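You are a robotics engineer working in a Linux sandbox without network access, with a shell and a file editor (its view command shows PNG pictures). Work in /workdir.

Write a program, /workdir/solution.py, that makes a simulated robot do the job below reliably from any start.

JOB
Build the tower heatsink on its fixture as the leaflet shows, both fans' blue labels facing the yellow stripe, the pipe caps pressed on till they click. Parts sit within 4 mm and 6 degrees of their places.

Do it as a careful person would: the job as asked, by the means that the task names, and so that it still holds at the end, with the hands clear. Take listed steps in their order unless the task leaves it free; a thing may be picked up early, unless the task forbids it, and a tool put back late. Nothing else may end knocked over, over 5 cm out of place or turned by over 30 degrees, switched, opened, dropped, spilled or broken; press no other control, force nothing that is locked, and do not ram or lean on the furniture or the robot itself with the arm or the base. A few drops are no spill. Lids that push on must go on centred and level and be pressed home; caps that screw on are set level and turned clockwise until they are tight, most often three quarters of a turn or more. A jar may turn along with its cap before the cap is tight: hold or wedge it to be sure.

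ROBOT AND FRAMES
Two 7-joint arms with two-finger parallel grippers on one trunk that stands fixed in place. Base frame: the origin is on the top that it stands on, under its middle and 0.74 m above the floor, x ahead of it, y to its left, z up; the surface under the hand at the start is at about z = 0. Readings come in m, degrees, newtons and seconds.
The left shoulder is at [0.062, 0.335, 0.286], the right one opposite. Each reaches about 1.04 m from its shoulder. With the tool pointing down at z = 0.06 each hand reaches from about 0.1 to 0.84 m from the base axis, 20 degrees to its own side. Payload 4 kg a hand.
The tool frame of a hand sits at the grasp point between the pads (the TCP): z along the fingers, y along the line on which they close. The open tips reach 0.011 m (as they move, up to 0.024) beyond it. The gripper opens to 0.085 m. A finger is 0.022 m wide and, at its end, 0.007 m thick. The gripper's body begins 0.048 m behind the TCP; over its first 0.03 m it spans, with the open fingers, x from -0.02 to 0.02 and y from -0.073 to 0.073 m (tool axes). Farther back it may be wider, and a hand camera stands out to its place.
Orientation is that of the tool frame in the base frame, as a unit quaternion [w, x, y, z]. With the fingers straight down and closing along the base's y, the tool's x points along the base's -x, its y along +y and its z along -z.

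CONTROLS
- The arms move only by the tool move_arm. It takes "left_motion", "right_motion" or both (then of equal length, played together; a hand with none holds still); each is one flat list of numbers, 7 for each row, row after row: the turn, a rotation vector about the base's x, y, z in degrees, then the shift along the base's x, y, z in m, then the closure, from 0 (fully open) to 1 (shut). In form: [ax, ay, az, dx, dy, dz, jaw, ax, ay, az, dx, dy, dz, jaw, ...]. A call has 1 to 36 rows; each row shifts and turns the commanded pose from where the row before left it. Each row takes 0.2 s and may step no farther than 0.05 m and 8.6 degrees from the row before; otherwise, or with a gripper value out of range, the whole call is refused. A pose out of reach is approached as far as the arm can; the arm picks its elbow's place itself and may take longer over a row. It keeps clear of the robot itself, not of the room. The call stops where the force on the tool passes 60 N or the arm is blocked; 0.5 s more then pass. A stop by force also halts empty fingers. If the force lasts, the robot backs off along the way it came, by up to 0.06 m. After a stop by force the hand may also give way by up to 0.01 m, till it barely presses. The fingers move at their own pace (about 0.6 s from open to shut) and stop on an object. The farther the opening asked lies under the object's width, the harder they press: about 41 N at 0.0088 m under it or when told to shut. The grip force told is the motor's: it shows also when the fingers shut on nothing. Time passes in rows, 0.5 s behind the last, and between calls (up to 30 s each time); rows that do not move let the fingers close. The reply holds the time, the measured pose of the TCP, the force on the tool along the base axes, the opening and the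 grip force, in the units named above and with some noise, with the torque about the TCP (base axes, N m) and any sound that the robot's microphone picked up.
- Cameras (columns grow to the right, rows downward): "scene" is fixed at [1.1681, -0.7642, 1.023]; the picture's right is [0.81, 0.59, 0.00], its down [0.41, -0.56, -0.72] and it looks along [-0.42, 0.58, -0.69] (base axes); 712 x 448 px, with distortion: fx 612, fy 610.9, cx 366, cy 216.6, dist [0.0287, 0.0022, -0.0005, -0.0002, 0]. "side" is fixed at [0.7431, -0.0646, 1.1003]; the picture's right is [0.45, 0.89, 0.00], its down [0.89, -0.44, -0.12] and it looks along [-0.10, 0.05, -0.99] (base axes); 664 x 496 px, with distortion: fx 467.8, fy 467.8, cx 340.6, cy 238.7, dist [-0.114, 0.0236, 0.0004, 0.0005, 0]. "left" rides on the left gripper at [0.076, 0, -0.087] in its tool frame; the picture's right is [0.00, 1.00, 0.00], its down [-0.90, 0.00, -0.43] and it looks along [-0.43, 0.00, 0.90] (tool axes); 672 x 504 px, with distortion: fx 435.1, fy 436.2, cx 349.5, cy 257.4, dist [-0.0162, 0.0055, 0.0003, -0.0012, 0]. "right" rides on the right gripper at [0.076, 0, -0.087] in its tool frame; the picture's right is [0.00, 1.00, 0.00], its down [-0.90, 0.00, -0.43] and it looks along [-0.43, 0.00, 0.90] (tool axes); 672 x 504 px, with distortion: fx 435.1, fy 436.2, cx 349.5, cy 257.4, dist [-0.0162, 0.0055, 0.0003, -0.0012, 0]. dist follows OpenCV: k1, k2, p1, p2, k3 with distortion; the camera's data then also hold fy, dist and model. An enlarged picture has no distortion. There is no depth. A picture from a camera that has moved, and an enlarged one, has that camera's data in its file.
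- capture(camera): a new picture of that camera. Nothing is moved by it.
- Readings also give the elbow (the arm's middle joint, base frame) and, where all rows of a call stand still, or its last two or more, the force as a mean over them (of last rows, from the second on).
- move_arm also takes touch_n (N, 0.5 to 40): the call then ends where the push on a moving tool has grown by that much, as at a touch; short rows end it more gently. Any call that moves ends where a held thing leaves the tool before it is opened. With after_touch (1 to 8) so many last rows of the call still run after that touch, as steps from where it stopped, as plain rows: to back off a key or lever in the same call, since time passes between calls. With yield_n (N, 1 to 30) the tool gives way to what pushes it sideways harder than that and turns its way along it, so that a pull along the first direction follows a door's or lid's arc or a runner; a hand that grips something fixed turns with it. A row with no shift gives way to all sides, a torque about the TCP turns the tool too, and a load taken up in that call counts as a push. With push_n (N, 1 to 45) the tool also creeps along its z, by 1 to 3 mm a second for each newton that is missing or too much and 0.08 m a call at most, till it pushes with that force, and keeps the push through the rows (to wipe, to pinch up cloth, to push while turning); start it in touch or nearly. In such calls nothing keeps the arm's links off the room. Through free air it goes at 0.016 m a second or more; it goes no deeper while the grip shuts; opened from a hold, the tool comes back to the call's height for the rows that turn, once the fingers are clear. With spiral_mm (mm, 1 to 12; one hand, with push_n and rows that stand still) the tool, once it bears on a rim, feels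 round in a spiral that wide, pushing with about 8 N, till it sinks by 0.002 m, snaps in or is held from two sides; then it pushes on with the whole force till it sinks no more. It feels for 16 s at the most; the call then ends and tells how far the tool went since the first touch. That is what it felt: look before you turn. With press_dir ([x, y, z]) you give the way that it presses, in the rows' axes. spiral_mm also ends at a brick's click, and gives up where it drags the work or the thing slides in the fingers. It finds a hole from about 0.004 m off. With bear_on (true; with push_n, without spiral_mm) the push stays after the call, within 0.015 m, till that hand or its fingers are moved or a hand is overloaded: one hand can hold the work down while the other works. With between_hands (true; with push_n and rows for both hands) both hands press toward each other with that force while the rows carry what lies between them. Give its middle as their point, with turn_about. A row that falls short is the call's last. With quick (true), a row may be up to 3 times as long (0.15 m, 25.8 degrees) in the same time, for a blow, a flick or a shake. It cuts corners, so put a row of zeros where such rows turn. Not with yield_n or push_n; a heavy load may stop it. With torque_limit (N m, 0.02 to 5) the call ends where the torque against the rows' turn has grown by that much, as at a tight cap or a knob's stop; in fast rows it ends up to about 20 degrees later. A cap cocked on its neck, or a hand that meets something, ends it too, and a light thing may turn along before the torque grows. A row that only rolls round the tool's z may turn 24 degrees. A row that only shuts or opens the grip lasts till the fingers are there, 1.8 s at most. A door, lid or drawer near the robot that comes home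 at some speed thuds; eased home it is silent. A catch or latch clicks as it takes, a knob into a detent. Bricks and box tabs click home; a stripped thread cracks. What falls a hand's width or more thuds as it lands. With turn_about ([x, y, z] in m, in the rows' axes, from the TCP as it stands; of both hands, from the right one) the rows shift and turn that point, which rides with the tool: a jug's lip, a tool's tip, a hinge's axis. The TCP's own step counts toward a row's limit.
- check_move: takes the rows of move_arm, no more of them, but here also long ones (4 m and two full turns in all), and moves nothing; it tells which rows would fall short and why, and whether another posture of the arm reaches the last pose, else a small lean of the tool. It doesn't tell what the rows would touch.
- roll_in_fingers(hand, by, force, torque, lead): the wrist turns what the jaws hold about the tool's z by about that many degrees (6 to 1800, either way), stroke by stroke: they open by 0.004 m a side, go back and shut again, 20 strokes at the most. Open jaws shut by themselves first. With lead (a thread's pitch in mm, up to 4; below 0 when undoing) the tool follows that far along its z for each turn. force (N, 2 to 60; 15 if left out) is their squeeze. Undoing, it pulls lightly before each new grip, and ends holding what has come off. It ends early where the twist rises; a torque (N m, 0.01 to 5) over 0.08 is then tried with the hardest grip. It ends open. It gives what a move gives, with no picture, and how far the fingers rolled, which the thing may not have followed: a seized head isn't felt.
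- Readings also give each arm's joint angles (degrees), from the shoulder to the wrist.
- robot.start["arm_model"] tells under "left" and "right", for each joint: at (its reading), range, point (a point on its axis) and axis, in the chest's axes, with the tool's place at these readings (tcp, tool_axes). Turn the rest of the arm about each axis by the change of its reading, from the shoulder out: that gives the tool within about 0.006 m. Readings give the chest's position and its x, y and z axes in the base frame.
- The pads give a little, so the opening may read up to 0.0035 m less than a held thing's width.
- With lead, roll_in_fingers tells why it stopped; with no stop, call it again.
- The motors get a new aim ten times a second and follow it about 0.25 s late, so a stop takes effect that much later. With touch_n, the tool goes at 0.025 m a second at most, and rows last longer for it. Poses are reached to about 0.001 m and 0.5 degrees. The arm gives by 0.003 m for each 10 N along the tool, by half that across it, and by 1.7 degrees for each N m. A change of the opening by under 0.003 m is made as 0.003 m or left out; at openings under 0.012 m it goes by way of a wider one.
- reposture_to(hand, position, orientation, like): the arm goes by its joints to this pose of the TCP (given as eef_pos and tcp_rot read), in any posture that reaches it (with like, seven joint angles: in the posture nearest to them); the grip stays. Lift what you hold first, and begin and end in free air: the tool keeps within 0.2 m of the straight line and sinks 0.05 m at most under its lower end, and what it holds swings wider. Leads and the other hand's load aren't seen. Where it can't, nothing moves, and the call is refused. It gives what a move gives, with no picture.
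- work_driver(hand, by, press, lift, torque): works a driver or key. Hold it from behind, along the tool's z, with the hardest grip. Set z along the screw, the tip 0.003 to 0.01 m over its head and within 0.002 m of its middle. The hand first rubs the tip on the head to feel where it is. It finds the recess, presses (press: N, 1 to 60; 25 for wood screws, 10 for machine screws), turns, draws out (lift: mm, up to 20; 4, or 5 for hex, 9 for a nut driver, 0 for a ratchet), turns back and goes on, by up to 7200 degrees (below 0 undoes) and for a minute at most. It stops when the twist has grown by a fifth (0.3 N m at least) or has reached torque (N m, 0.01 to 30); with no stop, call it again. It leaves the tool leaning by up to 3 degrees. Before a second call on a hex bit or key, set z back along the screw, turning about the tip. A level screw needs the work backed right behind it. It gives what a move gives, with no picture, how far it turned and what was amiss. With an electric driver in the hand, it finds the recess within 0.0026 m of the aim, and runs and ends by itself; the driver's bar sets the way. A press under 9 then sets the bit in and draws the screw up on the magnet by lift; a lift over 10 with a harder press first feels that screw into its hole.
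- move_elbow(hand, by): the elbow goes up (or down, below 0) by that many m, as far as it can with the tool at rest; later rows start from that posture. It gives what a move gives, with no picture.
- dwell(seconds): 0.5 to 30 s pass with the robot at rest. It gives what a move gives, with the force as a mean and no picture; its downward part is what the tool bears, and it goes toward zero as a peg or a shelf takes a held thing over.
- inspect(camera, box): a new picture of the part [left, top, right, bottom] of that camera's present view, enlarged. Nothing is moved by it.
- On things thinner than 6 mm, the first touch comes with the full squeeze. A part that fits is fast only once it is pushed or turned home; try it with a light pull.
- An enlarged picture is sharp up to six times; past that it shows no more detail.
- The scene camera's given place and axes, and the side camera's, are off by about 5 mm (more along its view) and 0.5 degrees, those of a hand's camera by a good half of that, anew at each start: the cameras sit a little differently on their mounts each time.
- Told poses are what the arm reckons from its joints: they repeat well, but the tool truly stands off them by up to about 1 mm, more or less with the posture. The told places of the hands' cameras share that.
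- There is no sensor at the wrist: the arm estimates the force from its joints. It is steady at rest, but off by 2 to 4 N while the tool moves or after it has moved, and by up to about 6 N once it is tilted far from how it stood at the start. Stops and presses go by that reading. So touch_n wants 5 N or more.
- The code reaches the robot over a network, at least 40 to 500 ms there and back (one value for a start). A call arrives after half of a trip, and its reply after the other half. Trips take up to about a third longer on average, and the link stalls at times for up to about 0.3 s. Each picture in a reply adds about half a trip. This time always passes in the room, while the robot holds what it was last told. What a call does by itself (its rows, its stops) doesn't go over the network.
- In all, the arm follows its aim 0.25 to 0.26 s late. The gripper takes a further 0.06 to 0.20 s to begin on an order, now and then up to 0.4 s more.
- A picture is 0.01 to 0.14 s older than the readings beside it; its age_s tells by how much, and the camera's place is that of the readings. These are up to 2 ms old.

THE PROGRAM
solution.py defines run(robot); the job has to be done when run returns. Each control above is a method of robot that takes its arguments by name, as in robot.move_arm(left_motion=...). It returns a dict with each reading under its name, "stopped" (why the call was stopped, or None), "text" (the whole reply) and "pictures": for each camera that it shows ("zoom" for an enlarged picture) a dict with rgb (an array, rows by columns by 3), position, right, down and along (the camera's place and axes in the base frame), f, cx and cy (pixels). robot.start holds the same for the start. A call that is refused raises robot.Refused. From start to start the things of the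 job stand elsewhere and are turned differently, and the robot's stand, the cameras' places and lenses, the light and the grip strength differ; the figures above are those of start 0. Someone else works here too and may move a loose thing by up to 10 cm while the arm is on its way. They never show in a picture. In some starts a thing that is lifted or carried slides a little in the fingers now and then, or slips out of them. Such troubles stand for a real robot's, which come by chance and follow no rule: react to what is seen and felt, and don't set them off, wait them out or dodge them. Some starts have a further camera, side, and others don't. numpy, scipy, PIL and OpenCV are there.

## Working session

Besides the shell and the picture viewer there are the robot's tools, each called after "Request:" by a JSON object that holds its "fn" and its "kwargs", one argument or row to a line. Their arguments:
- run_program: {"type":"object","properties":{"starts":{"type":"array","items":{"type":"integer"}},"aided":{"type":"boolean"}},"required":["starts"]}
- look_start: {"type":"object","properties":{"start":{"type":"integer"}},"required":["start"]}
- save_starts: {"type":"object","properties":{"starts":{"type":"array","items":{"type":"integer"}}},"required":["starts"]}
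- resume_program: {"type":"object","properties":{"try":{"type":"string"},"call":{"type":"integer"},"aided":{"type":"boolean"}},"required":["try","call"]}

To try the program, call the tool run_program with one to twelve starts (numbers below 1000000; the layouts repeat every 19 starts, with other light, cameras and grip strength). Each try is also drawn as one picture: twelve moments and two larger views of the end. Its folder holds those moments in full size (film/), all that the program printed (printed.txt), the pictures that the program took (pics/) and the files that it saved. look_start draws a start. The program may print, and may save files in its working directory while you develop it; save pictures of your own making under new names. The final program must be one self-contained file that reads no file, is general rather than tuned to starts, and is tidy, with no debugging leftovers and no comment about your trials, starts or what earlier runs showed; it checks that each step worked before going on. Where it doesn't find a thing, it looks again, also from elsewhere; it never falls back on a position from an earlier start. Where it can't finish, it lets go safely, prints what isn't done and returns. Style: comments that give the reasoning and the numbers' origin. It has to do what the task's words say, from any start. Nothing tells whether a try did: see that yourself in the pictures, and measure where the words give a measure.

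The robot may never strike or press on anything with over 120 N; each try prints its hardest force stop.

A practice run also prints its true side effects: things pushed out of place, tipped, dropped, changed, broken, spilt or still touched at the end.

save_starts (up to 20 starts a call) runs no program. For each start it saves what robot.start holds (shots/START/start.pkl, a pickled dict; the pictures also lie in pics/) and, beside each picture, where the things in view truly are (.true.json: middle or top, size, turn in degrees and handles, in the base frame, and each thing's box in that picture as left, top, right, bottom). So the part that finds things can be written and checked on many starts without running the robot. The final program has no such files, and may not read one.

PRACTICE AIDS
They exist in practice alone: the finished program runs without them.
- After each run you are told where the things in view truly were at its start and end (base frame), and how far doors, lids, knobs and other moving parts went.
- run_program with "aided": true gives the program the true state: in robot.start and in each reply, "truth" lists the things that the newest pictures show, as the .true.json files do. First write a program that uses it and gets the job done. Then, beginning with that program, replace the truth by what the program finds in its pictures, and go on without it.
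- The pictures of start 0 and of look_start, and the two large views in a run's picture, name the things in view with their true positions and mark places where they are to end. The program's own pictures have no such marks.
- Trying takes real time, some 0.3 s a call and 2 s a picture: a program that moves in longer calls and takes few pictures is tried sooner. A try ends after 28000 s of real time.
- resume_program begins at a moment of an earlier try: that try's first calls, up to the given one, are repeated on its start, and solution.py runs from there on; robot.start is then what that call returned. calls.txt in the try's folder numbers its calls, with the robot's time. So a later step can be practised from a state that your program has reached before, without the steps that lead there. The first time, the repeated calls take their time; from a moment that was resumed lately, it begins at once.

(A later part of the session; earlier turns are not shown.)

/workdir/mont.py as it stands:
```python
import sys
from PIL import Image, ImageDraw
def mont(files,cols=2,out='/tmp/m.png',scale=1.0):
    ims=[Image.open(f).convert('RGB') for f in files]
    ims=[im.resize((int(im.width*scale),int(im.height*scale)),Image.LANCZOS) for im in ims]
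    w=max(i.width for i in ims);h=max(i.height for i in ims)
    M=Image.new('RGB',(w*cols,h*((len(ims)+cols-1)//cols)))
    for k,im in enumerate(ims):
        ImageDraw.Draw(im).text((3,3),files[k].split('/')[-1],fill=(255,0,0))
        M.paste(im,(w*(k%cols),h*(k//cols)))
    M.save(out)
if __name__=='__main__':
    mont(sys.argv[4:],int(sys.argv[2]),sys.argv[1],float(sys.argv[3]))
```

Request:
{"fn": "run_program", "kwargs": {
  "starts": [1,2,5,6,7,13,14,16]
}}

```text
start 1: the program ran to its end; ended at 1190 s after 501 calls; force stops 0; side effects: none; picture: runs/015_start1/film.png
truly, at the start (base frame, m): base block middle [0.585, -0.245, 0.018], turned 90.0 degrees; spring bracket middle [0.51, -0.245, 0.021], turned 90.0 degrees; fan cradle middle [0.395, -0.24, 0.021], turned 90.0 degrees; tower fan middle [0.585, 0.333, 0.046], turned 92.0 degrees; tower fan middle [0.501, 0.329, 0.046], turned 92.0 degrees; fin pack middle [0.603, 0.173, 0.013], turned 92.0 degrees; fin pack middle [0.529, 0.17, 0.013], turned 92.0 degrees; fin pack middle [0.455, 0.167, 0.013], turned 92.0 degrees; fin pack middle [0.381, 0.164, 0.013], turned 92.0 degrees; fin pack middle [0.401, 0.325, 0.013], turned 92.0 degrees; top cover middle [0.41, -0.4, 0.015], turned 90.0 degrees; short heat pipe middle [0.52, -0.46, 0.082], turned 90.0 degrees; short heat pipe middle [0.52, -0.42, 0.082], turned 90.0 degrees; short heat pipe middle [0.52, -0.38, 0.082], turned 90.0 degrees; short heat pipe middle [0.52, -0.34, 0.082], turned 90.0 degrees; pipe cap middle [0.585, -0.46, 0.017], turned 90.0 degrees
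truly, at the end (base frame, m): base block middle [0.501, -0.05, 0.03], turned 90.0 degrees; spring bracket middle [0.5, -0.05, 0.049], turned 90.0 degrees; fan cradle middle [0.501, -0.05, 0.06], turned 90.0 degrees; tower fan middle [0.536, -0.051, 0.102], turned 90.0 degrees; tower fan middle [0.466, -0.05, 0.102], turned 90.0 degrees; fin pack middle [0.501, -0.05, 0.135], turned 90.0 degrees; fin pack middle [0.501, -0.05, 0.079], turned 90.0 degrees; fin pack middle [0.501, -0.05, 0.121], turned 90.0 degrees; fin pack middle [0.501, -0.05, 0.093], turned 90.0 degrees; fin pack middle [0.501, -0.05, 0.107], turned 90.0 degrees; top cover middle [0.501, -0.05, 0.145], turned 90.0 degrees; short heat pipe middle [0.501, -0.083, 0.098], turned 91.0 degrees; short heat pipe middle [0.501, -0.061, 0.098], turned 90.0 degrees; short heat pipe middle [0.501, -0.017, 0.098], turned 90.0 degrees; short heat pipe middle [0.501, -0.039, 0.098], turned 90.0 degrees; pipe cap middle [0.501, -0.039, 0.166], turned 90.0 degrees
The heatsink is built.

start 2: the program ran to its end; ended at 1266 s after 524 calls; force stops 0; side effects: none; picture: runs/015_start2/film.png
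truly, at the start (base frame, m): base block middle [0.585, -0.245, 0.018], turned 90.0 degrees; spring bracket middle [0.51, -0.245, 0.021], turned 90.0 degrees; fan cradle middle [0.395, -0.24, 0.021], turned 90.0 degrees; tower fan middle [0.57, 0.3, 0.046], turned 90.0 degrees; tower fan middle [0.485, 0.3, 0.046], turned 90.0 degrees; fin pack middle [0.581, 0.14, 0.013], turned 90.0 degrees; fin pack middle [0.507, 0.14, 0.013], turned 90.0 degrees; fin pack middle [0.433, 0.14, 0.013], turned 90.0 degrees; fin pack middle [0.359, 0.14, 0.013], turned 90.0 degrees; fin pack middle [0.385, 0.3, 0.013], turned 90.0 degrees; top cover middle [0.41, -0.4, 0.015], turned 90.0 degrees; short heat pipe middle [0.52, -0.46, 0.082], turned 90.0 degrees; short heat pipe middle [0.52, -0.42, 0.082], turned 90.0 degrees; short heat pipe middle [0.52, -0.38, 0.082], turned 90.0 degrees; short heat pipe middle [0.52, -0.34, 0.082], turned 90.0 degrees; pipe cap middle [0.585, -0.46, 0.017], turned 90.0 degrees
truly, at the end (base frame, m): base block middle [0.5, -0.049, 0.03], turned 90.0 degrees; spring bracket middle [0.501, -0.049, 0.049], turned 90.0 degrees; fan cradle middle [0.5, -0.049, 0.06], turned 90.0 degrees; tower fan middle [0.536, -0.049, 0.102], turned 90.0 degrees; tower fan middle [0.466, -0.05, 0.102], turned 90.0 degrees; fin pack middle [0.5, -0.05, 0.121], turned 90.0 degrees; fin pack middle [0.5, -0.05, 0.107], turned 90.0 degrees; fin pack middle [0.5, -0.05, 0.135], turned 90.0 degrees; fin pack middle [0.5, -0.05, 0.093], turned 90.0 degrees; fin pack middle [0.5, -0.05, 0.079], turned 90.0 degrees; top cover middle [0.5, -0.05, 0.145], turned 90.0 degrees; short heat pipe middle [0.501, -0.082, 0.098], turned 79.0 degrees; short heat pipe middle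 [0.5, -0.06, 0.098], turned 101.0 degrees; short heat pipe middle [0.5, -0.016, 0.098], turned 101.0 degrees; short heat pipe middle [0.501, -0.038, 0.098], turned 101.0 degrees; pipe cap middle [0.5, -0.016, 0.166], turned 100.0 degrees
Setback: the spring bracket slipped out of the fingers
Setback: the fan cradle was no longer where it had been seen
The heatsink is built.

start 5: the program ran to its end; ended at 1221 s after 487 calls; force stops 0; side effects: none; picture: runs/015_start5/film.png
truly, at the start (base frame, m): base block middle [0.585, -0.245, 0.018], turned 90.0 degrees; spring bracket middle [0.51, -0.245, 0.021], turned 90.0 degrees; fan cradle middle [0.395, -0.24, 0.021], turned 90.0 degrees; tower fan middle [0.571, 0.314, 0.046], turned 90.0 degrees; tower fan middle [0.486, 0.314, 0.046], turned 90.0 degrees; fin pack middle [0.583, 0.154, 0.013], turned 90.0 degrees; fin pack middle [0.509, 0.154, 0.013], turned 90.0 degrees; fin pack middle [0.435, 0.154, 0.013], turned 90.0 degrees; fin pack middle [0.361, 0.154, 0.013], turned 90.0 degrees; fin pack middle [0.386, 0.314, 0.013], turned 90.0 degrees; top cover middle [0.41, -0.4, 0.015], turned 90.0 degrees; short heat pipe middle [0.52, -0.46, 0.082], turned 90.0 degrees; short heat pipe middle [0.52, -0.42, 0.082], turned 90.0 degrees; short heat pipe middle [0.52, -0.38, 0.082], turned 90.0 degrees; short heat pipe middle [0.52, -0.34, 0.082], turned 90.0 degrees; pipe cap middle [0.585, -0.46, 0.017], turned 90.0 degrees
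truly, at the end (base frame, m): base block middle [0.5, -0.05, 0.03], turned 90.0 degrees; spring bracket middle [0.501, -0.05, 0.049], turned 90.0 degrees; fan cradle middle [0.5, -0.05, 0.06], turned 90.0 degrees; tower fan middle [0.536, -0.05, 0.102], turned 90.0 degrees; tower fan middle [0.466, -0.05, 0.102], turned 90.0 degrees; fin pack middle [0.5, -0.05, 0.107], turned 90.0 degrees; fin pack middle [0.5, -0.05, 0.079], turned 90.0 degrees; fin pack middle [0.5, -0.05, 0.121], turned 90.0 degrees; fin pack middle [0.5, -0.05, 0.093], turned 90.0 degrees; fin pack middle [0.5, -0.05, 0.135], turned 90.0 degrees; top cover middle [0.5, -0.05, 0.145], turned 90.0 degrees; short heat pipe middle [0.5, -0.061, 0.098], turned 90.0 degrees; short heat pipe middle [0.5, -0.083, 0.098], turned 91.0 degrees; short heat pipe middle [0.5, -0.017, 0.098], turned 92.0 degrees; short heat pipe middle [0.5, -0.039, 0.098], turned 92.0 degrees; pipe cap middle [0.5, -0.017, 0.166], turned 90.0 degrees
The heatsink is built.

start 6: the program ran to its end; ended at 592 s after 266 calls; force stops 0; side effects: none; picture: runs/015_start6/film.png
truly, at the start (base frame, m): base block middle [0.585, -0.195, 0.018], turned 90.0 degrees; spring bracket middle [0.51, -0.195, 0.021], turned 90.0 degrees; fan cradle middle [0.395, -0.19, 0.021], turned 90.0 degrees; tower fan middle [0.57, 0.35, 0.046], turned 90.0 degrees; tower fan middle [0.485, 0.35, 0.046], turned 90.0 degrees; fin pack middle [0.581, 0.19, 0.013], turned 90.0 degrees; fin pack middle [0.507, 0.19, 0.013], turned 90.0 degrees; fin pack middle [0.433, 0.19, 0.013], turned 90.0 degrees; fin pack middle [0.359, 0.19, 0.013], turned 90.0 degrees; fin pack middle [0.385, 0.35, 0.013], turned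 90.0 degrees; top cover middle [0.41, -0.35, 0.015], turned 90.0 degrees; short heat pipe middle [0.52, -0.41, 0.082], turned 90.0 degrees; short heat pipe middle [0.52, -0.37, 0.082], turned 90.0 degrees; short heat pipe middle [0.52, -0.33, 0.082], turned 90.0 degrees; short heat pipe middle [0.52, -0.29, 0.082], turned 90.0 degrees; pipe cap middle [0.585, -0.41, 0.017], turned 90.0 degrees
truly, at the end (base frame, m): base block middle [0.5, 0.0, 0.03], turned 90.0 degrees; spring bracket middle [0.51, -0.195, 0.021], turned 90.0 degrees; fan cradle middle [0.395, -0.19, 0.021], turned 90.0 degrees; tower fan middle [0.57, 0.35, 0.046], turned 90.0 degrees; tower fan middle [0.485, 0.35, 0.046], turned 90.0 degrees; fin pack middle [0.581, 0.19, 0.013], turned 90.0 degrees; fin pack middle [0.507, 0.19, 0.013], turned 90.0 degrees; fin pack middle [0.433, 0.19, 0.013], turned 90.0 degrees; fin pack middle [0.359, 0.19, 0.013], turned 90.0 degrees; fin pack middle [0.385, 0.35, 0.013], turned 90.0 degrees; top cover middle [0.41, -0.35, 0.015], turned 90.0 degrees; short heat pipe middle [0.5, -0.033, 0.098], turned 90.0 degrees; short heat pipe middle [0.5, -0.011, 0.098], turned 90.0 degrees; short heat pipe middle [0.5, 0.033, 0.098], turned 89.0 degrees; short heat pipe middle [0.5, 0.011, 0.098], turned 90.0 degrees; pipe cap middle [0.585, -0.41, 0.017], turned 90.0 degrees
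Setback: the spring bracket was no longer where it had been seen
Setback: the spring bracket was no longer where it had been seen
Setback: the spring bracket was no longer where it had been seen
Setback: the spring bracket was no longer where it had been seen
Setback: the spring bracket was no longer where it had been seen
Setback: the spring bracket was no longer where it had been seen
Not finished: the spring bracket could not be put in.  Not built in: spring bracket, fan cradle, fin pack, fin pack, fin pack, fin pack, fin pack, fan, fan, top cover, pipe cap, pipe cap, pipe cap, pipe cap

start 7: the program ran to its end; ended at 1188 s after 511 calls; force stops 0; side effects: none; picture: runs/015_start7/film.png
truly, at the start (base frame, m): base block middle [0.635, -0.195, 0.018], turned 90.0 degrees; spring bracket middle [0.56, -0.195, 0.021], turned 90.0 degrees; fan cradle middle [0.445, -0.19, 0.021], turned 90.0 degrees; tower fan middle [0.62, 0.362, 0.046], turned 89.0 degrees; tower fan middle [0.535, 0.363, 0.046], turned 89.0 degrees; fin pack middle [0.629, 0.202, 0.013], turned 89.0 degrees; fin pack middle [0.555, 0.203, 0.013], turned 89.0 degrees; fin pack middle [0.481, 0.204, 0.013], turned 89.0 degrees; fin pack middle [0.407, 0.205, 0.013], turned 89.0 degrees; fin pack middle [0.435, 0.365, 0.013], turned 89.0 degrees; top cover middle [0.46, -0.35, 0.015], turned 90.0 degrees; short heat pipe middle [0.57, -0.41, 0.082], turned 90.0 degrees; short heat pipe middle [0.57, -0.37, 0.082], turned 90.0 degrees; short heat pipe middle [0.57, -0.33, 0.082], turned 90.0 degrees; short heat pipe middle [0.57, -0.29, 0.082], turned 90.0 degrees; pipe cap middle [0.635, -0.41, 0.017], turned 90.0 degrees
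truly, at the end (base frame, m): base block middle [0.55, 0.0, 0.03], turned 90.0 degrees; spring bracket middle [0.551, 0.0, 0.049], turned 90.0 degrees; fan cradle middle [0.551, 0.0, 0.06], turned 90.0 degrees; tower fan middle [0.586, 0.0, 0.102], turned 90.0 degrees; tower fan middle [0.516, 0.0, 0.102], turned 90.0 degrees; fin pack middle [0.551, 0.0, 0.121], turned 90.0 degrees; fin pack middle [0.551, 0.0, 0.107], turned 90.0 degrees; fin pack middle [0.551, 0.0, 0.135], turned 90.0 degrees; fin pack middle [0.551, 0.0, 0.079], turned 90.0 degrees; fin pack middle [0.551, 0.0, 0.093], turned 90.0 degrees; top cover middle [0.551, 0.0, 0.145], turned 90.0 degrees; short heat pipe middle [0.551, 0.011, 0.098], turned 90.0 degrees; short heat pipe middle [0.55, -0.011, 0.098], turned 90.0 degrees; short heat pipe middle [0.55, 0.033, 0.098], turned 91.0 degrees; short heat pipe middle [0.55, -0.033, 0.098], turned 91.0 degrees; pipe cap middle [0.551, 0.011, 0.166], turned 90.0 degrees
Setback: the pipe cap was no longer where it had been seen
The heatsink is built.

start 13: the program ran to its end; ended at 2349 s after 886 calls; force stops 0; side effects: none; picture: runs/015_start13/film.png
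truly, at the start (base frame, m): base block middle [0.585, -0.245, 0.018], turned 90.0 degrees; spring bracket middle [0.51, -0.245, 0.021], turned 90.0 degrees; fan cradle middle [0.395, -0.24, 0.021], turned 90.0 degrees; tower fan middle [0.57, 0.3, 0.046], turned 90.0 degrees; tower fan middle [0.485, 0.3, 0.046], turned 90.0 degrees; fin pack middle [0.581, 0.14, 0.013], turned 90.0 degrees; fin pack middle [0.507, 0.14, 0.013], turned 90.0 degrees; fin pack middle [0.433, 0.14, 0.013], turned 90.0 degrees; fin pack middle [0.359, 0.14, 0.013], turned 90.0 degrees; fin pack middle [0.385, 0.3, 0.013], turned 90.0 degrees; top cover middle [0.41, -0.4, 0.015], turned 90.0 degrees; short heat pipe middle [0.52, -0.46, 0.082], turned 90.0 degrees; short heat pipe middle [0.52, -0.42, 0.082], turned 90.0 degrees; short heat pipe middle [0.52, -0.38, 0.082], turned 90.0 degrees; short heat pipe middle [0.52, -0.34, 0.082], turned 90.0 degrees; pipe cap middle [0.585, -0.46, 0.017], turned 90.0 degrees
truly, at the end (base frame, m): base block middle [0.501, -0.049, 0.03], turned 90.0 degrees; spring bracket middle [0.501, -0.05, 0.049], turned 90.0 degrees; fan cradle middle [0.501, -0.049, 0.06], turned 90.0 degrees; tower fan middle [0.536, -0.05, 0.102], turned 90.0 degrees; tower fan middle [0.465, -0.05, 0.102], turned 90.0 degrees; fin pack middle [0.5, -0.05, 0.135], turned 90.0 degrees; fin pack middle [0.501, -0.05, 0.079], turned 90.0 degrees; fin pack middle [0.5, -0.05, 0.121], turned 90.0 degrees; fin pack middle [0.501, -0.05, 0.093], turned 90.0 degrees; fin pack middle [0.501, -0.05, 0.107], turned 90.0 degrees; top cover middle [0.5, -0.05, 0.145], turned 90.0 degrees; short heat pipe middle [0.501, -0.083, 0.098], turned 80.0 degrees; short heat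 pipe middle [0.501, -0.061, 0.098], turned 90.0 degrees; short heat pipe middle [0.5, -0.017, 0.098], turned 90.0 degrees; short heat pipe middle [0.501, -0.039, 0.098], turned 80.0 degrees; pipe cap middle [0.585, -0.46, 0.017], turned 90.0 degrees
Setback: the fin pack was no longer where it had been seen
Not finished: no loose pipe cap was found.  Not built in: pipe cap

start 14: the program ran to its end; ended at 1178 s after 496 calls; force stops 0; side effects: none; picture: runs/015_start14/film.png
truly, at the start (base frame, m): base block middle [0.585, -0.195, 0.018], turned 90.0 degrees; spring bracket middle [0.51, -0.195, 0.021], turned 90.0 degrees; fan cradle middle [0.395, -0.19, 0.021], turned 90.0 degrees; tower fan middle [0.57, 0.35, 0.046], turned 90.0 degrees; tower fan middle [0.485, 0.35, 0.046], turned 90.0 degrees; fin pack middle [0.581, 0.19, 0.013], turned 90.0 degrees; fin pack middle [0.507, 0.19, 0.013], turned 90.0 degrees; fin pack middle [0.433, 0.19, 0.013], turned 90.0 degrees; fin pack middle [0.359, 0.19, 0.013], turned 90.0 degrees; fin pack middle [0.385, 0.35, 0.013], turned 90.0 degrees; top cover middle [0.41, -0.35, 0.015], turned 90.0 degrees; short heat pipe middle [0.52, -0.41, 0.082], turned 90.0 degrees; short heat pipe middle [0.52, -0.37, 0.082], turned 90.0 degrees; short heat pipe middle [0.52, -0.33, 0.082], turned 90.0 degrees; short heat pipe middle [0.52, -0.29, 0.082], turned 90.0 degrees; pipe cap middle [0.585, -0.41, 0.017], turned 90.0 degrees
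truly, at the end (base frame, m): base block middle [0.5, 0.0, 0.03], turned 90.0 degrees; spring bracket middle [0.501, 0.0, 0.049], turned 90.0 degrees; fan cradle middle [0.5, 0.0, 0.06], turned 90.0 degrees; tower fan middle [0.536, -0.001, 0.102], turned 90.0 degrees; tower fan middle [0.465, -0.001, 0.102], turned 90.0 degrees; fin pack middle [0.5, -0.001, 0.135], turned 90.0 degrees; fin pack middle [0.5, 0.0, 0.107], turned 90.0 degrees; fin pack middle [0.5, -0.001, 0.121], turned 90.0 degrees; fin pack middle [0.5, 0.0, 0.093], turned 90.0 degrees; fin pack middle [0.5, 0.0, 0.079], turned 90.0 degrees; top cover middle [0.5, -0.001, 0.145], turned 90.0 degrees; short heat pipe middle [0.501, -0.011, 0.098], turned 101.0 degrees; short heat pipe middle [0.501, -0.033, 0.098], turned 90.0 degrees; short heat pipe middle [0.501, 0.033, 0.098], turned 90.0 degrees; short heat pipe middle [0.501, 0.011, 0.098], turned 91.0 degrees; pipe cap middle [0.501, -0.034, 0.166], turned 90.0 degrees
The heatsink is built.

start 16: the program ran to its end; ended at 421 s after 157 calls; force stops 0; side effects: none; picture: runs/015_start16/film.png
truly, at the start (base frame, m): base block middle [0.585, -0.245, 0.018], turned 90.0 degrees; spring bracket middle [0.51, -0.245, 0.021], turned 90.0 degrees; fan cradle middle [0.395, -0.24, 0.021], turned 90.0 degrees; tower fan middle [0.57, 0.3, 0.046], turned 90.0 degrees; tower fan middle [0.485, 0.3, 0.046], turned 90.0 degrees; fin pack middle [0.581, 0.14, 0.013], turned 90.0 degrees; fin pack middle [0.507, 0.14, 0.013], turned 90.0 degrees; fin pack middle [0.433, 0.14, 0.013], turned 90.0 degrees; fin pack middle [0.359, 0.14, 0.013], turned 90.0 degrees; fin pack middle [0.385, 0.3, 0.013], turned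 90.0 degrees; top cover middle [0.41, -0.4, 0.015], turned 90.0 degrees; short heat pipe middle [0.52, -0.46, 0.082], turned 90.0 degrees; short heat pipe middle [0.52, -0.42, 0.082], turned 90.0 degrees; short heat pipe middle [0.52, -0.38, 0.082], turned 90.0 degrees; short heat pipe middle [0.52, -0.34, 0.082], turned 90.0 degrees; pipe cap middle [0.585, -0.46, 0.017], turned 90.0 degrees
truly, at the end (base frame, m): base block middle [0.5, -0.049, 0.03], turned 91.0 degrees; spring bracket middle [0.51, -0.245, 0.021], turned 90.0 degrees; fan cradle middle [0.395, -0.24, 0.021], turned 90.0 degrees; tower fan middle [0.57, 0.3, 0.046], turned 90.0 degrees; tower fan middle [0.485, 0.3, 0.046], turned 90.0 degrees; fin pack middle [0.581, 0.14, 0.013], turned 90.0 degrees; fin pack middle [0.507, 0.14, 0.013], turned 90.0 degrees; fin pack middle [0.433, 0.14, 0.013], turned 90.0 degrees; fin pack middle [0.359, 0.14, 0.013], turned 90.0 degrees; fin pack middle [0.385, 0.3, 0.013], turned 90.0 degrees; top cover middle [0.41, -0.4, 0.015], turned 90.0 degrees; short heat pipe middle [0.5, -0.039, 0.098], turned 90.0 degrees; short heat pipe middle [0.461, 0.042, 0.02], turned -4.0 degrees; short heat pipe middle [0.5, -0.016, 0.098], turned 90.0 degrees; short heat pipe middle [0.375, -0.01, 0.014], turned -116.0 degrees; pipe cap middle [0.585, -0.46, 0.017], turned 90.0 degrees
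Setback: the heat pipe slipped out of the fingers
Setback: the heat pipe slipped out of the fingers
Not finished: no loose heat pipe was found.  Not built in: heat pipe, heat pipe, spring bracket, fan cradle, fin pack, fin pack, fin pack, fin pack, fin pack, fan, fan, top cover, pipe cap, pipe cap, pipe cap, pipe cap
```

```bash
cd /workdir; echo == 16; awk '/---- heat pipe \[0, -11/{f=1} f' runs/015_start16/log.txt | sed 's/q \[[^]]*\]//' | cut -c1-210 | grep -v '^survey' | head -48; echo == 6; awk '/---- spring/{f=1} f' runs/015_start6/log.txt | grep -v '^      mv' | head -14; grep ^cal runs/015_start6/log.txt; echo == 13;  awk '/---- pipe cap \[0, -33/{f=1} f' runs/015_start13/log.txt | grep -v '^      mv' | head -24
```

```text
== 16
---- heat pipe [0, -11, 0] 379.6
      mv r 386.9 [ 471.7 -339.3  338.4] d [-0.   0.3 -0.2] F [3.7 1.1 0.5] w 85.1   
      mv r 390.5 [ 550.9 -248.9  338.1] d [-0.8  0.7 -0.5] F [-1.8 -0.1  1.4] w 85.1   
      mv r 394.9 [ 331.8 -249.5  338.4] d [ 0.1  0.1 -0.2] F [ 3.1 -1.8  0.3] w 85.1   
      mv r 399.3 [ 411.1 -469.3  338.1] d [-0.6  0.3 -0.5] F [3.3 0.4 1.6] w 85.1   
      mv r 401.4 [ 410.5 -468.8  350. ] d [-0.6  0.5  0. ] F [ 1.6 -1.4  0.2] w 85.1   
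      mv l 408.2 [531.9 149.7 338.1] d [ 0.1 -0.8 -0.5] F [0.7 1.2 1.6] w 85.1   
      mv l 412.7 [392.6 310.1 338.5] d [ 0.8 -0.4 -0.1] F [ 1.1 -1.3 -1. ] w 85.1   
FAILED no loose heat pipe was found
      mv l 415.0 [393.2 309.8 358.7] d [ 0.6 -0.3  0.2] F [-0.6  0.9 -0.4] w 85.1   
      mv l 416.8 [393.1 309.8 358.5] d [ 0.5 -0.3 -0. ] F [-0.5  1.  -0.3] w 85.1   
      mv l 418.2 [393.1 309.8 358.5] d [0. 0. 0.] F [-0.5  1.  -0.5] w 85.1   
== 6
---- spring bracket [0, 0, 0] 358.4
survey spring bracket [ 511.5 -194.4   17.     0.     0.    -0.2] q 0.91/0.75
survey spring bracket [ 409.2 -350.6   17.     0.     0.     0.1] q 0.56/0.12
survey spring bracket [ 511.7 -150.4   17.     0.     0.    -0.3] q 0.51/0.04
survey spring bracket [ 511.3 -238.5   17.     0.     0.    -0.2] q 0.40/0.00
close spring bracket [ 512.  -194.7   17.     0.     0.    -0.3] q 0.62/0.25 #50
close spring bracket [ 511.3 -195.2   17.     0.     0.    -0.3] q 0.47/0.00 #51
askew spring bracket [ 511.7 -195.2   17.5    0.4    0.3   -0.3] q 0.60/0.17 #53
TROUBLE the spring bracket was no longer where it had been seen [ 481.5 -255.3  226.9 -160.6    4.7  -35.6]
survey spring bracket [ 511.4 -194.2   17.     0.     0.    -0.2] q 0.93/0.75
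survey spring bracket [ 511.6 -150.2   17.     0.     0.    -0.2] q 0.52/0.12
survey spring bracket [ 408.9 -372.4   17.     0.     0.    -1.4] q 0.51/0.12
survey spring bracket [ 409.4 -328.3   17.     0.     0.    -1.5] q 0.42/0.00
survey spring bracket [ 511.3 -238.2   17.     0.     0.    -0.2] q 0.41/0.00
cal left 6 [ 2.8 -2.1 -3.3 -0.   0.3 -0.1] [499.9   0.2  18.4   0.    0.   -0.1] 0.103
cal right 6 [-0.9 -3.5  4.7  0.1  0.4  0.2] [500.2   0.9  18.7   0.    0.   -0.1] 0.483
cal right 6 [-0.2 -4.   5.3  0.   0.2  0.2] [500.2   0.9  18.2   0.    0.   -0.1] 0.485
cal right 6 [-1.2 -3.8  5.4  0.1  0.4  0.2] [500.1   1.   18.3   0.    0.   -0. ] 0.548
== 13
---- pipe cap [0, -33, 0] 1440.7
close pipe cap [ 585.3 -459.9   27.     0.     0.     0. ] q 1.00/1.00 #139
askew pipe cap [ 585.  -460.1   26.5    0.     0.     0. ] q 1.00/1.00 #141
close pipe cap [ 523.8 -210.2   27.     0.     0.     0. ] q 0.20/0.10 #142
askew pipe cap [ 518.6 -212.6   10.2    0.     0.     0. ] q 0.34/0.30 #144
close pipe cap [ 530.5 -469.2   27.     0.     0.     0. ] q 0.23/0.20 #145
askew pipe cap [ 528.6 -475.2    6.3    0.     0.     0. ] q 0.19/0.20 #147
close pipe cap [ 530.7 -331.4   27.     0.     0.     0. ] q 0.20/0.10 #148
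askew pipe cap [ 528.6 -331.1   28.4    0.     0.     0. ] q 0.25/0.20 #150
close pipe cap [ 511.4 -331.7   27.     0.     0.     0. ] q 0.25/0.20 #151
askew pipe cap [ 511.3 -331.1   27.2    0.     0.     0. ] q 0.24/0.20 #153
close pipe cap [ 511.6 -469.2   27.     0.     0.     0. ] q 0.25/0.20 #154
askew pipe cap [ 511.3 -468.5   27.4    0.     0.     0. ] q 0.25/0.20 #156
close pipe cap [ 628.8 -459.7   27.     0.     0.     0. ] q 0.23/0.20 #157
askew pipe cap [ 625.8 -468.4    5.3    0.     0.     0. ] q 0.21/0.20 #159
close pipe cap [629.1  61.   27.    0.    0.    0. ] q 0.47/0.40 #160
askew pipe cap [628.8  69.1   5.3   0.    0.    0. ] q 0.29/0.30 #162
survey pipe cap [496.7 -66.6  27.    0.    0.    0. ] q 0.77/0.70
survey pipe cap [516.6 -17.   27.    0.    0.    0. ] q 0.65/0.60
survey pipe cap [ 585.1 -458.8   27.     0.     0.     0. ] q 0.60/0.60
survey pipe cap [480.5 -17.6  27.    0.    0.    0. ] q 0.57/0.50
survey pipe cap [ 501.8 -279.    27.     0.     0.     0. ] q 0.47/0.50
survey pipe cap [ 530.1 -469.1   27.     0.     0.     0. ] q 0.47/0.40
survey pipe cap [ 530.2 -329.9   27.     0.     0.     0. ] q 0.47/0.40
```

View /workdir/runs/015_start14/film.png

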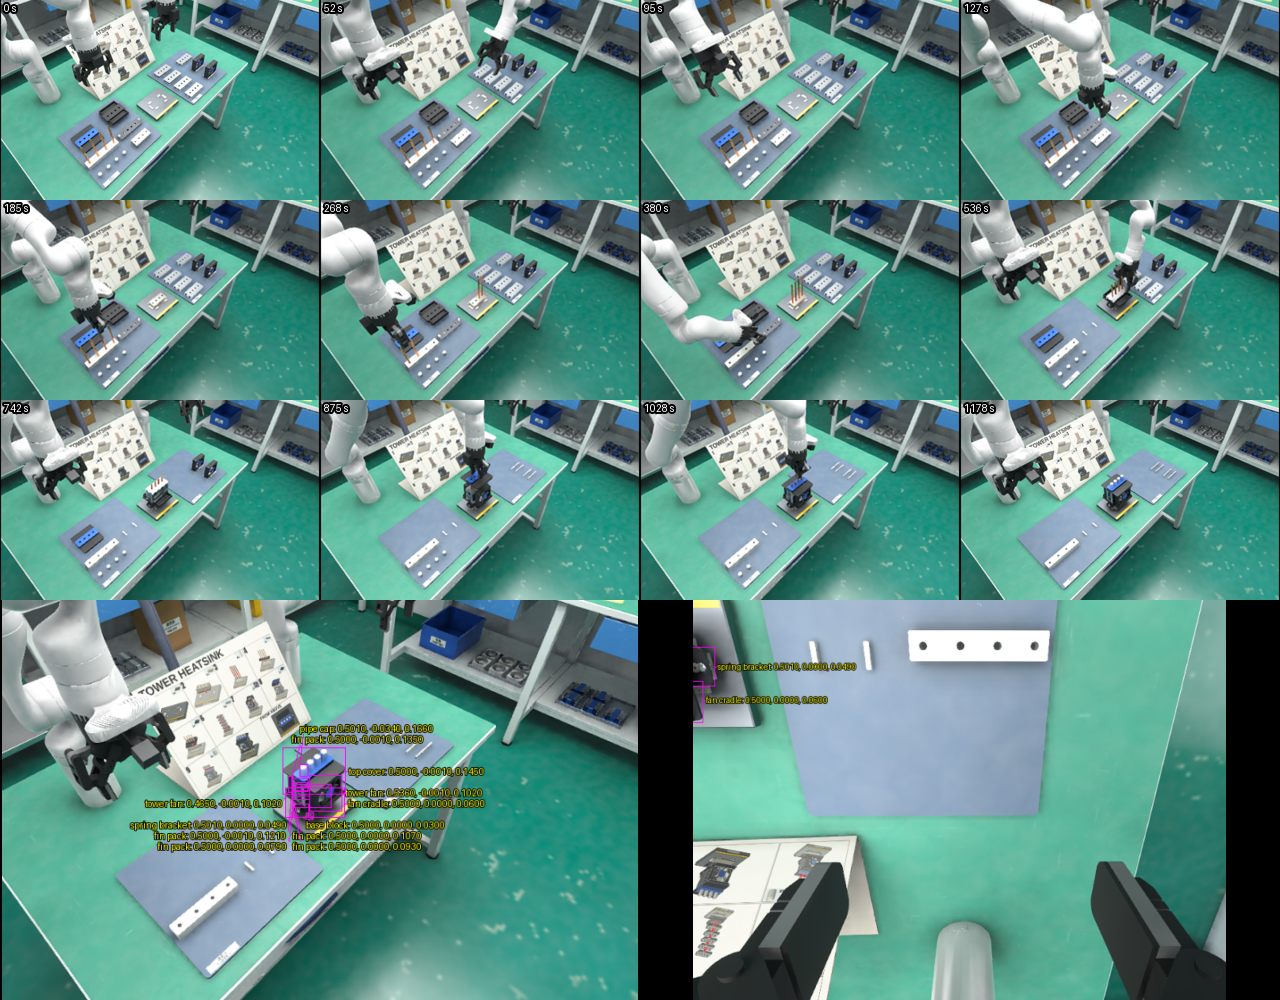

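```bash
cd /workdir; grep -B4 -A8 'TROUBLE the heat' runs/015_start16/log.txt | sed 's/q \[[^]]*\]//' | cut -c1-200;  grep -B3 -A14 'TROUBLE the spring' runs/015_start2/log.txt | sed 's/q \[[^]]*\]//' | cut -c1-200 | grep -v '^survey'; grep -h -B4 'TROUBLE.*no longer' <(cat runs/015_start{2,7,13}/log.txt | grep -v '^      mv') | cut -c1-150; python3 mont.py /tmp/m.png 3 0.75 runs/015_start6/o050* runs/015_start6/o051* runs/015_start13/o139* runs/015_start13/o141* runs/015_start16/film/11* runs/015_start16/film/10*
```

```text
      mv r 231.9 [ 519.9 -340.1  146.6] d [ 0.2 -0.4  0.6] F [ 2.7 -1.9  1.1] w 27.7  {'touch_n': 9} 
      mv r 234.0 [ 520.  -340.   146.8] d [ 0.3 -0.3  0.8] F [ 2.9 -1.9  1.3] w 8.0   
      mv r 236.1 [ 520.2 -340.   176.1] d [ 0.5 -0.3  0.1] F [ 3.1 -1.2  0. ] w 8.0   
      mv r 240.8 [457.5 -39.6 289.9] d [-0.1 -0.3 99.3] F [ 1.6 -2.4  1. ] w 0.0   ['heard: thud', 'stopped in row 20 (right hand): the held thing left the tool; the commanded pose is now the measured
TROUBLE the heat pipe slipped out of the fingers [ 457.5  -39.6  289.9 -126.5 -127.2   -0.4]
      mv r 242.5 [457.6 -39.9 310.3] d [ 0.1 -0.3  0.4] F [ 1.9 -0.5  1. ] w 0.0   
      mv r 244.9 [457.7 -40.  309.8] d [ 0.2 -0.4 -0.1] F [ 1.9 -0.5  1. ] w 84.7   
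      mv r 246.4 [457.7 -40.7 359.6] d [ 0.  -0.7 -0.2] F [ 2.  -0.5 -0.7] w 84.7   
      mv r 248.4 [487.9 -40.1 359.5] d [ 0.2 -0.1 -0.3] F [0.7 0.2 0.5] w 84.7   
seated heat pipe [-1.3 -1.   0.   0.   0.   0. ] q 0.08/0.00 #26
      mv r 255.2 [514.7 -38.6 344.6] d [-0.1 -0.   0.2] F [ 2.5  0.3 -1.4] w 84.7   
seated heat pipe [-1.2  4.1  0.   0.   0.   0. ] q 0.04/0.00 #27
      mv r 262.0 [499.6 -23.6 344.8] d [-0.  -0.2  0.4] F [ 0.5  0.5 -0.2] w 84.7   
--
      mv r 290.6 [ 519.3 -420.   146.7] d [-0.2  0.1  0.7] F [ 0.6 -1.7  0.9] w 28.5  {'touch_n': 9} 
      mv r 292.8 [ 519.5 -420.   147. ] d [0.  0.1 1. ] F [ 0.8 -1.8  1. ] w 8.0   
      mv r 294.8 [ 519.4 -419.8  177.4] d [-0.1  0.3  1.4] F [ 2.9 -0.4  1.2] w 8.0   
      mv r 300.2 [456.7 -39.  329.1] d [ -0.9  -0.1 138.4] F [ 1.2 -1.4  2. ] w 0.0   ['heard: thud', 'stopped in row 21 (right hand): the held thing left the tool; the commanded pose is now the measu
TROUBLE the heat pipe slipped out of the fingers [456.7 -39.  329.1 126.8 127.5  -0.2]
      mv r 301.7 [456.4 -39.2 349.4] d [-0.3 -0.2  0.3] F [1.  0.  0.5] w 0.0   
      mv r 304.1 [456.5 -39.2 349. ] d [-0.2 -0.2 -0.1] F [1.  0.  0.5] w 85.1   
      mv r 305.8 [456.9 -38.9 398.5] d [ 0.4  0.3 -0.5] F [ 4.  -0.7  1.2] w 85.1   
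      mv r 307.8 [486.6 -39.3 398.8] d [ 0.1 -0.1 -0.2] F [ 1.4 -1.2 -1.8] w 85.1   
seated heat pipe [-1.3 -3.8  0.   0.   0.   0. ] q 0.07/0.00 #32
      mv r 314.5 [514.8 -38.6 344.8] d [ 0.  -0.   0.4] F [-1.1  0.8 -0.6] w 85.1   
seated heat pipe [-2.7  3.3  0.   0.   0.   0. ] q 0.14/0.00 #33
      mv r 321.3 [500.  -23.6 344.8] d [ 0.4 -0.2  0.4] F [ 0.6 -1.6  0.4] w 85.1   
      mv r 369.3 [ 509.9 -303.2   32.4] d [ 0.2  0.2 -0. ] F [ 0.1 -0.5 -0.9] w 52.4  {'touch_n': 9} 
      mv r 371.3 [ 509.8 -303.3   32.5] d [0.1 0.1 0.1] F [ 0.2 -0.5 -1. ] w 38.0   
      mv r 372.9 [ 509.5 -303.3   57.4] d [-0.2  0.1 -5. ] F [ 0.8  1.9 -1.5] w 19.3   ['stopped in row 5 (right hand): the held thing left the tool; the commanded pose is now the measured one']
TROUBLE the spring bracket slipped out of the fingers [ 509.5 -303.3   57.4 -105.5 -105.7  -36. ]
      mv r 376.5 [ 509.4 -303.   250.3] d [-0.1  0.3  0.3] F [-0.3 -0.1 -2.7] w 0.0   
      mv r 378.7 [ 509.3 -303.   249.9] d [-0.2  0.3 -0.1] F [-0.3 -0.1 -2.7] w 85.1   
      mv r 386.0 [ 472.9 -338.7  338.3] d [ 0.4  0.6 -0.3] F [ 0.5  0.6 -1.1] w 85.1   
      mv r 394.8 [ 511.  -303.2  224.7] d [ 0.4  0.6 -0.3] F [-1.6  0.6 -1.3] w 85.1   
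      mv r 400.0 [ 510.6 -302.6  125.2] d [ 0.   1.2 -0.2] F [ 0.1 -0.3  0.3] w 85.1  {'touch_n': 10} 
close spring bracket [ 509.8 -245.5   17.     0.     0.    -0.2] q 0.91/0.75 #40
      mv r 405.1 [ 509.5 -303.1   49.9] d [-0.1  0.8 -0.5] F [-0.4  0.  -0.3] w 52.4  {'touch_n': 10} 
close spring bracket [ 509.6 -245.5   17.     0.     0.    -0.3] q 0.92/0.75 #41
      mv r 407.1 [ 509.5 -303.1   50. ] d [ 0.1  0.8 -0.4] F [-0.4  0.  -0.3] w 52.4   
      mv r 408.3 [ 508.7 -303.7   49.9] d [-0.7  0.2 -0.5] F [-0.1  0.5 -0.6] w 52.4   
survey fan cradle [ 395.6 -240.1   33.     0.     0.     0.1] q 0.90/0.96
close fan cradle [ 394.9 -239.9   33.     0.     0.     0.1] q 0.94/0.87 #45
close fan cradle [ 401.7 -231.7   33.     0.     0.     0.3] q 0.14/0.00 #46
askew fan cradle [ 403.  -251.6   26.1   -3.5   -3.5   -3.3] q 0.13/0.00 #48
TROUBLE the fan cradle was no longer where it had been seen [ 367.  -299.4  243.2 -160.7    4.8  -35.4]
--
survey pipe cap [ 561.1 -417.8   27.     0.     0.     0. ] q 0.40/0.40
close pipe cap [ 635.1 -329.8   27.     0.     0.     0. ] q 1.00/1.00 #84
close pipe cap [ 631.5 -337.    27.     0.     0.     0. ] q 0.00/0.00 #85
askew pipe cap [ 635.  -340.2   48.8    0.     0.     0. ] q 0.05/0.00 #87
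TROUBLE the pipe cap was no longer where it had been seen [ 607.5 -389.6  238.1 -160.4    5.1  -36. ]
--
---- fin pack [0, 0, 14] 516.7
close fin pack [359.2 140.4  20.    0.    0.    0.2] q 1.00/1.00 #51
close fin pack [367.9 138.   20.    0.    0.   -0.6] q 0.04/0.00 #52
askew fin pack [372.1 145.5  20.6  -0.1  -0.4   0.6] q 0.58/0.00 #54
TROUBLE the fin pack was no longer where it had been seen [ 331.    80.7  230.6 -160.5    5.   -35.7]
```

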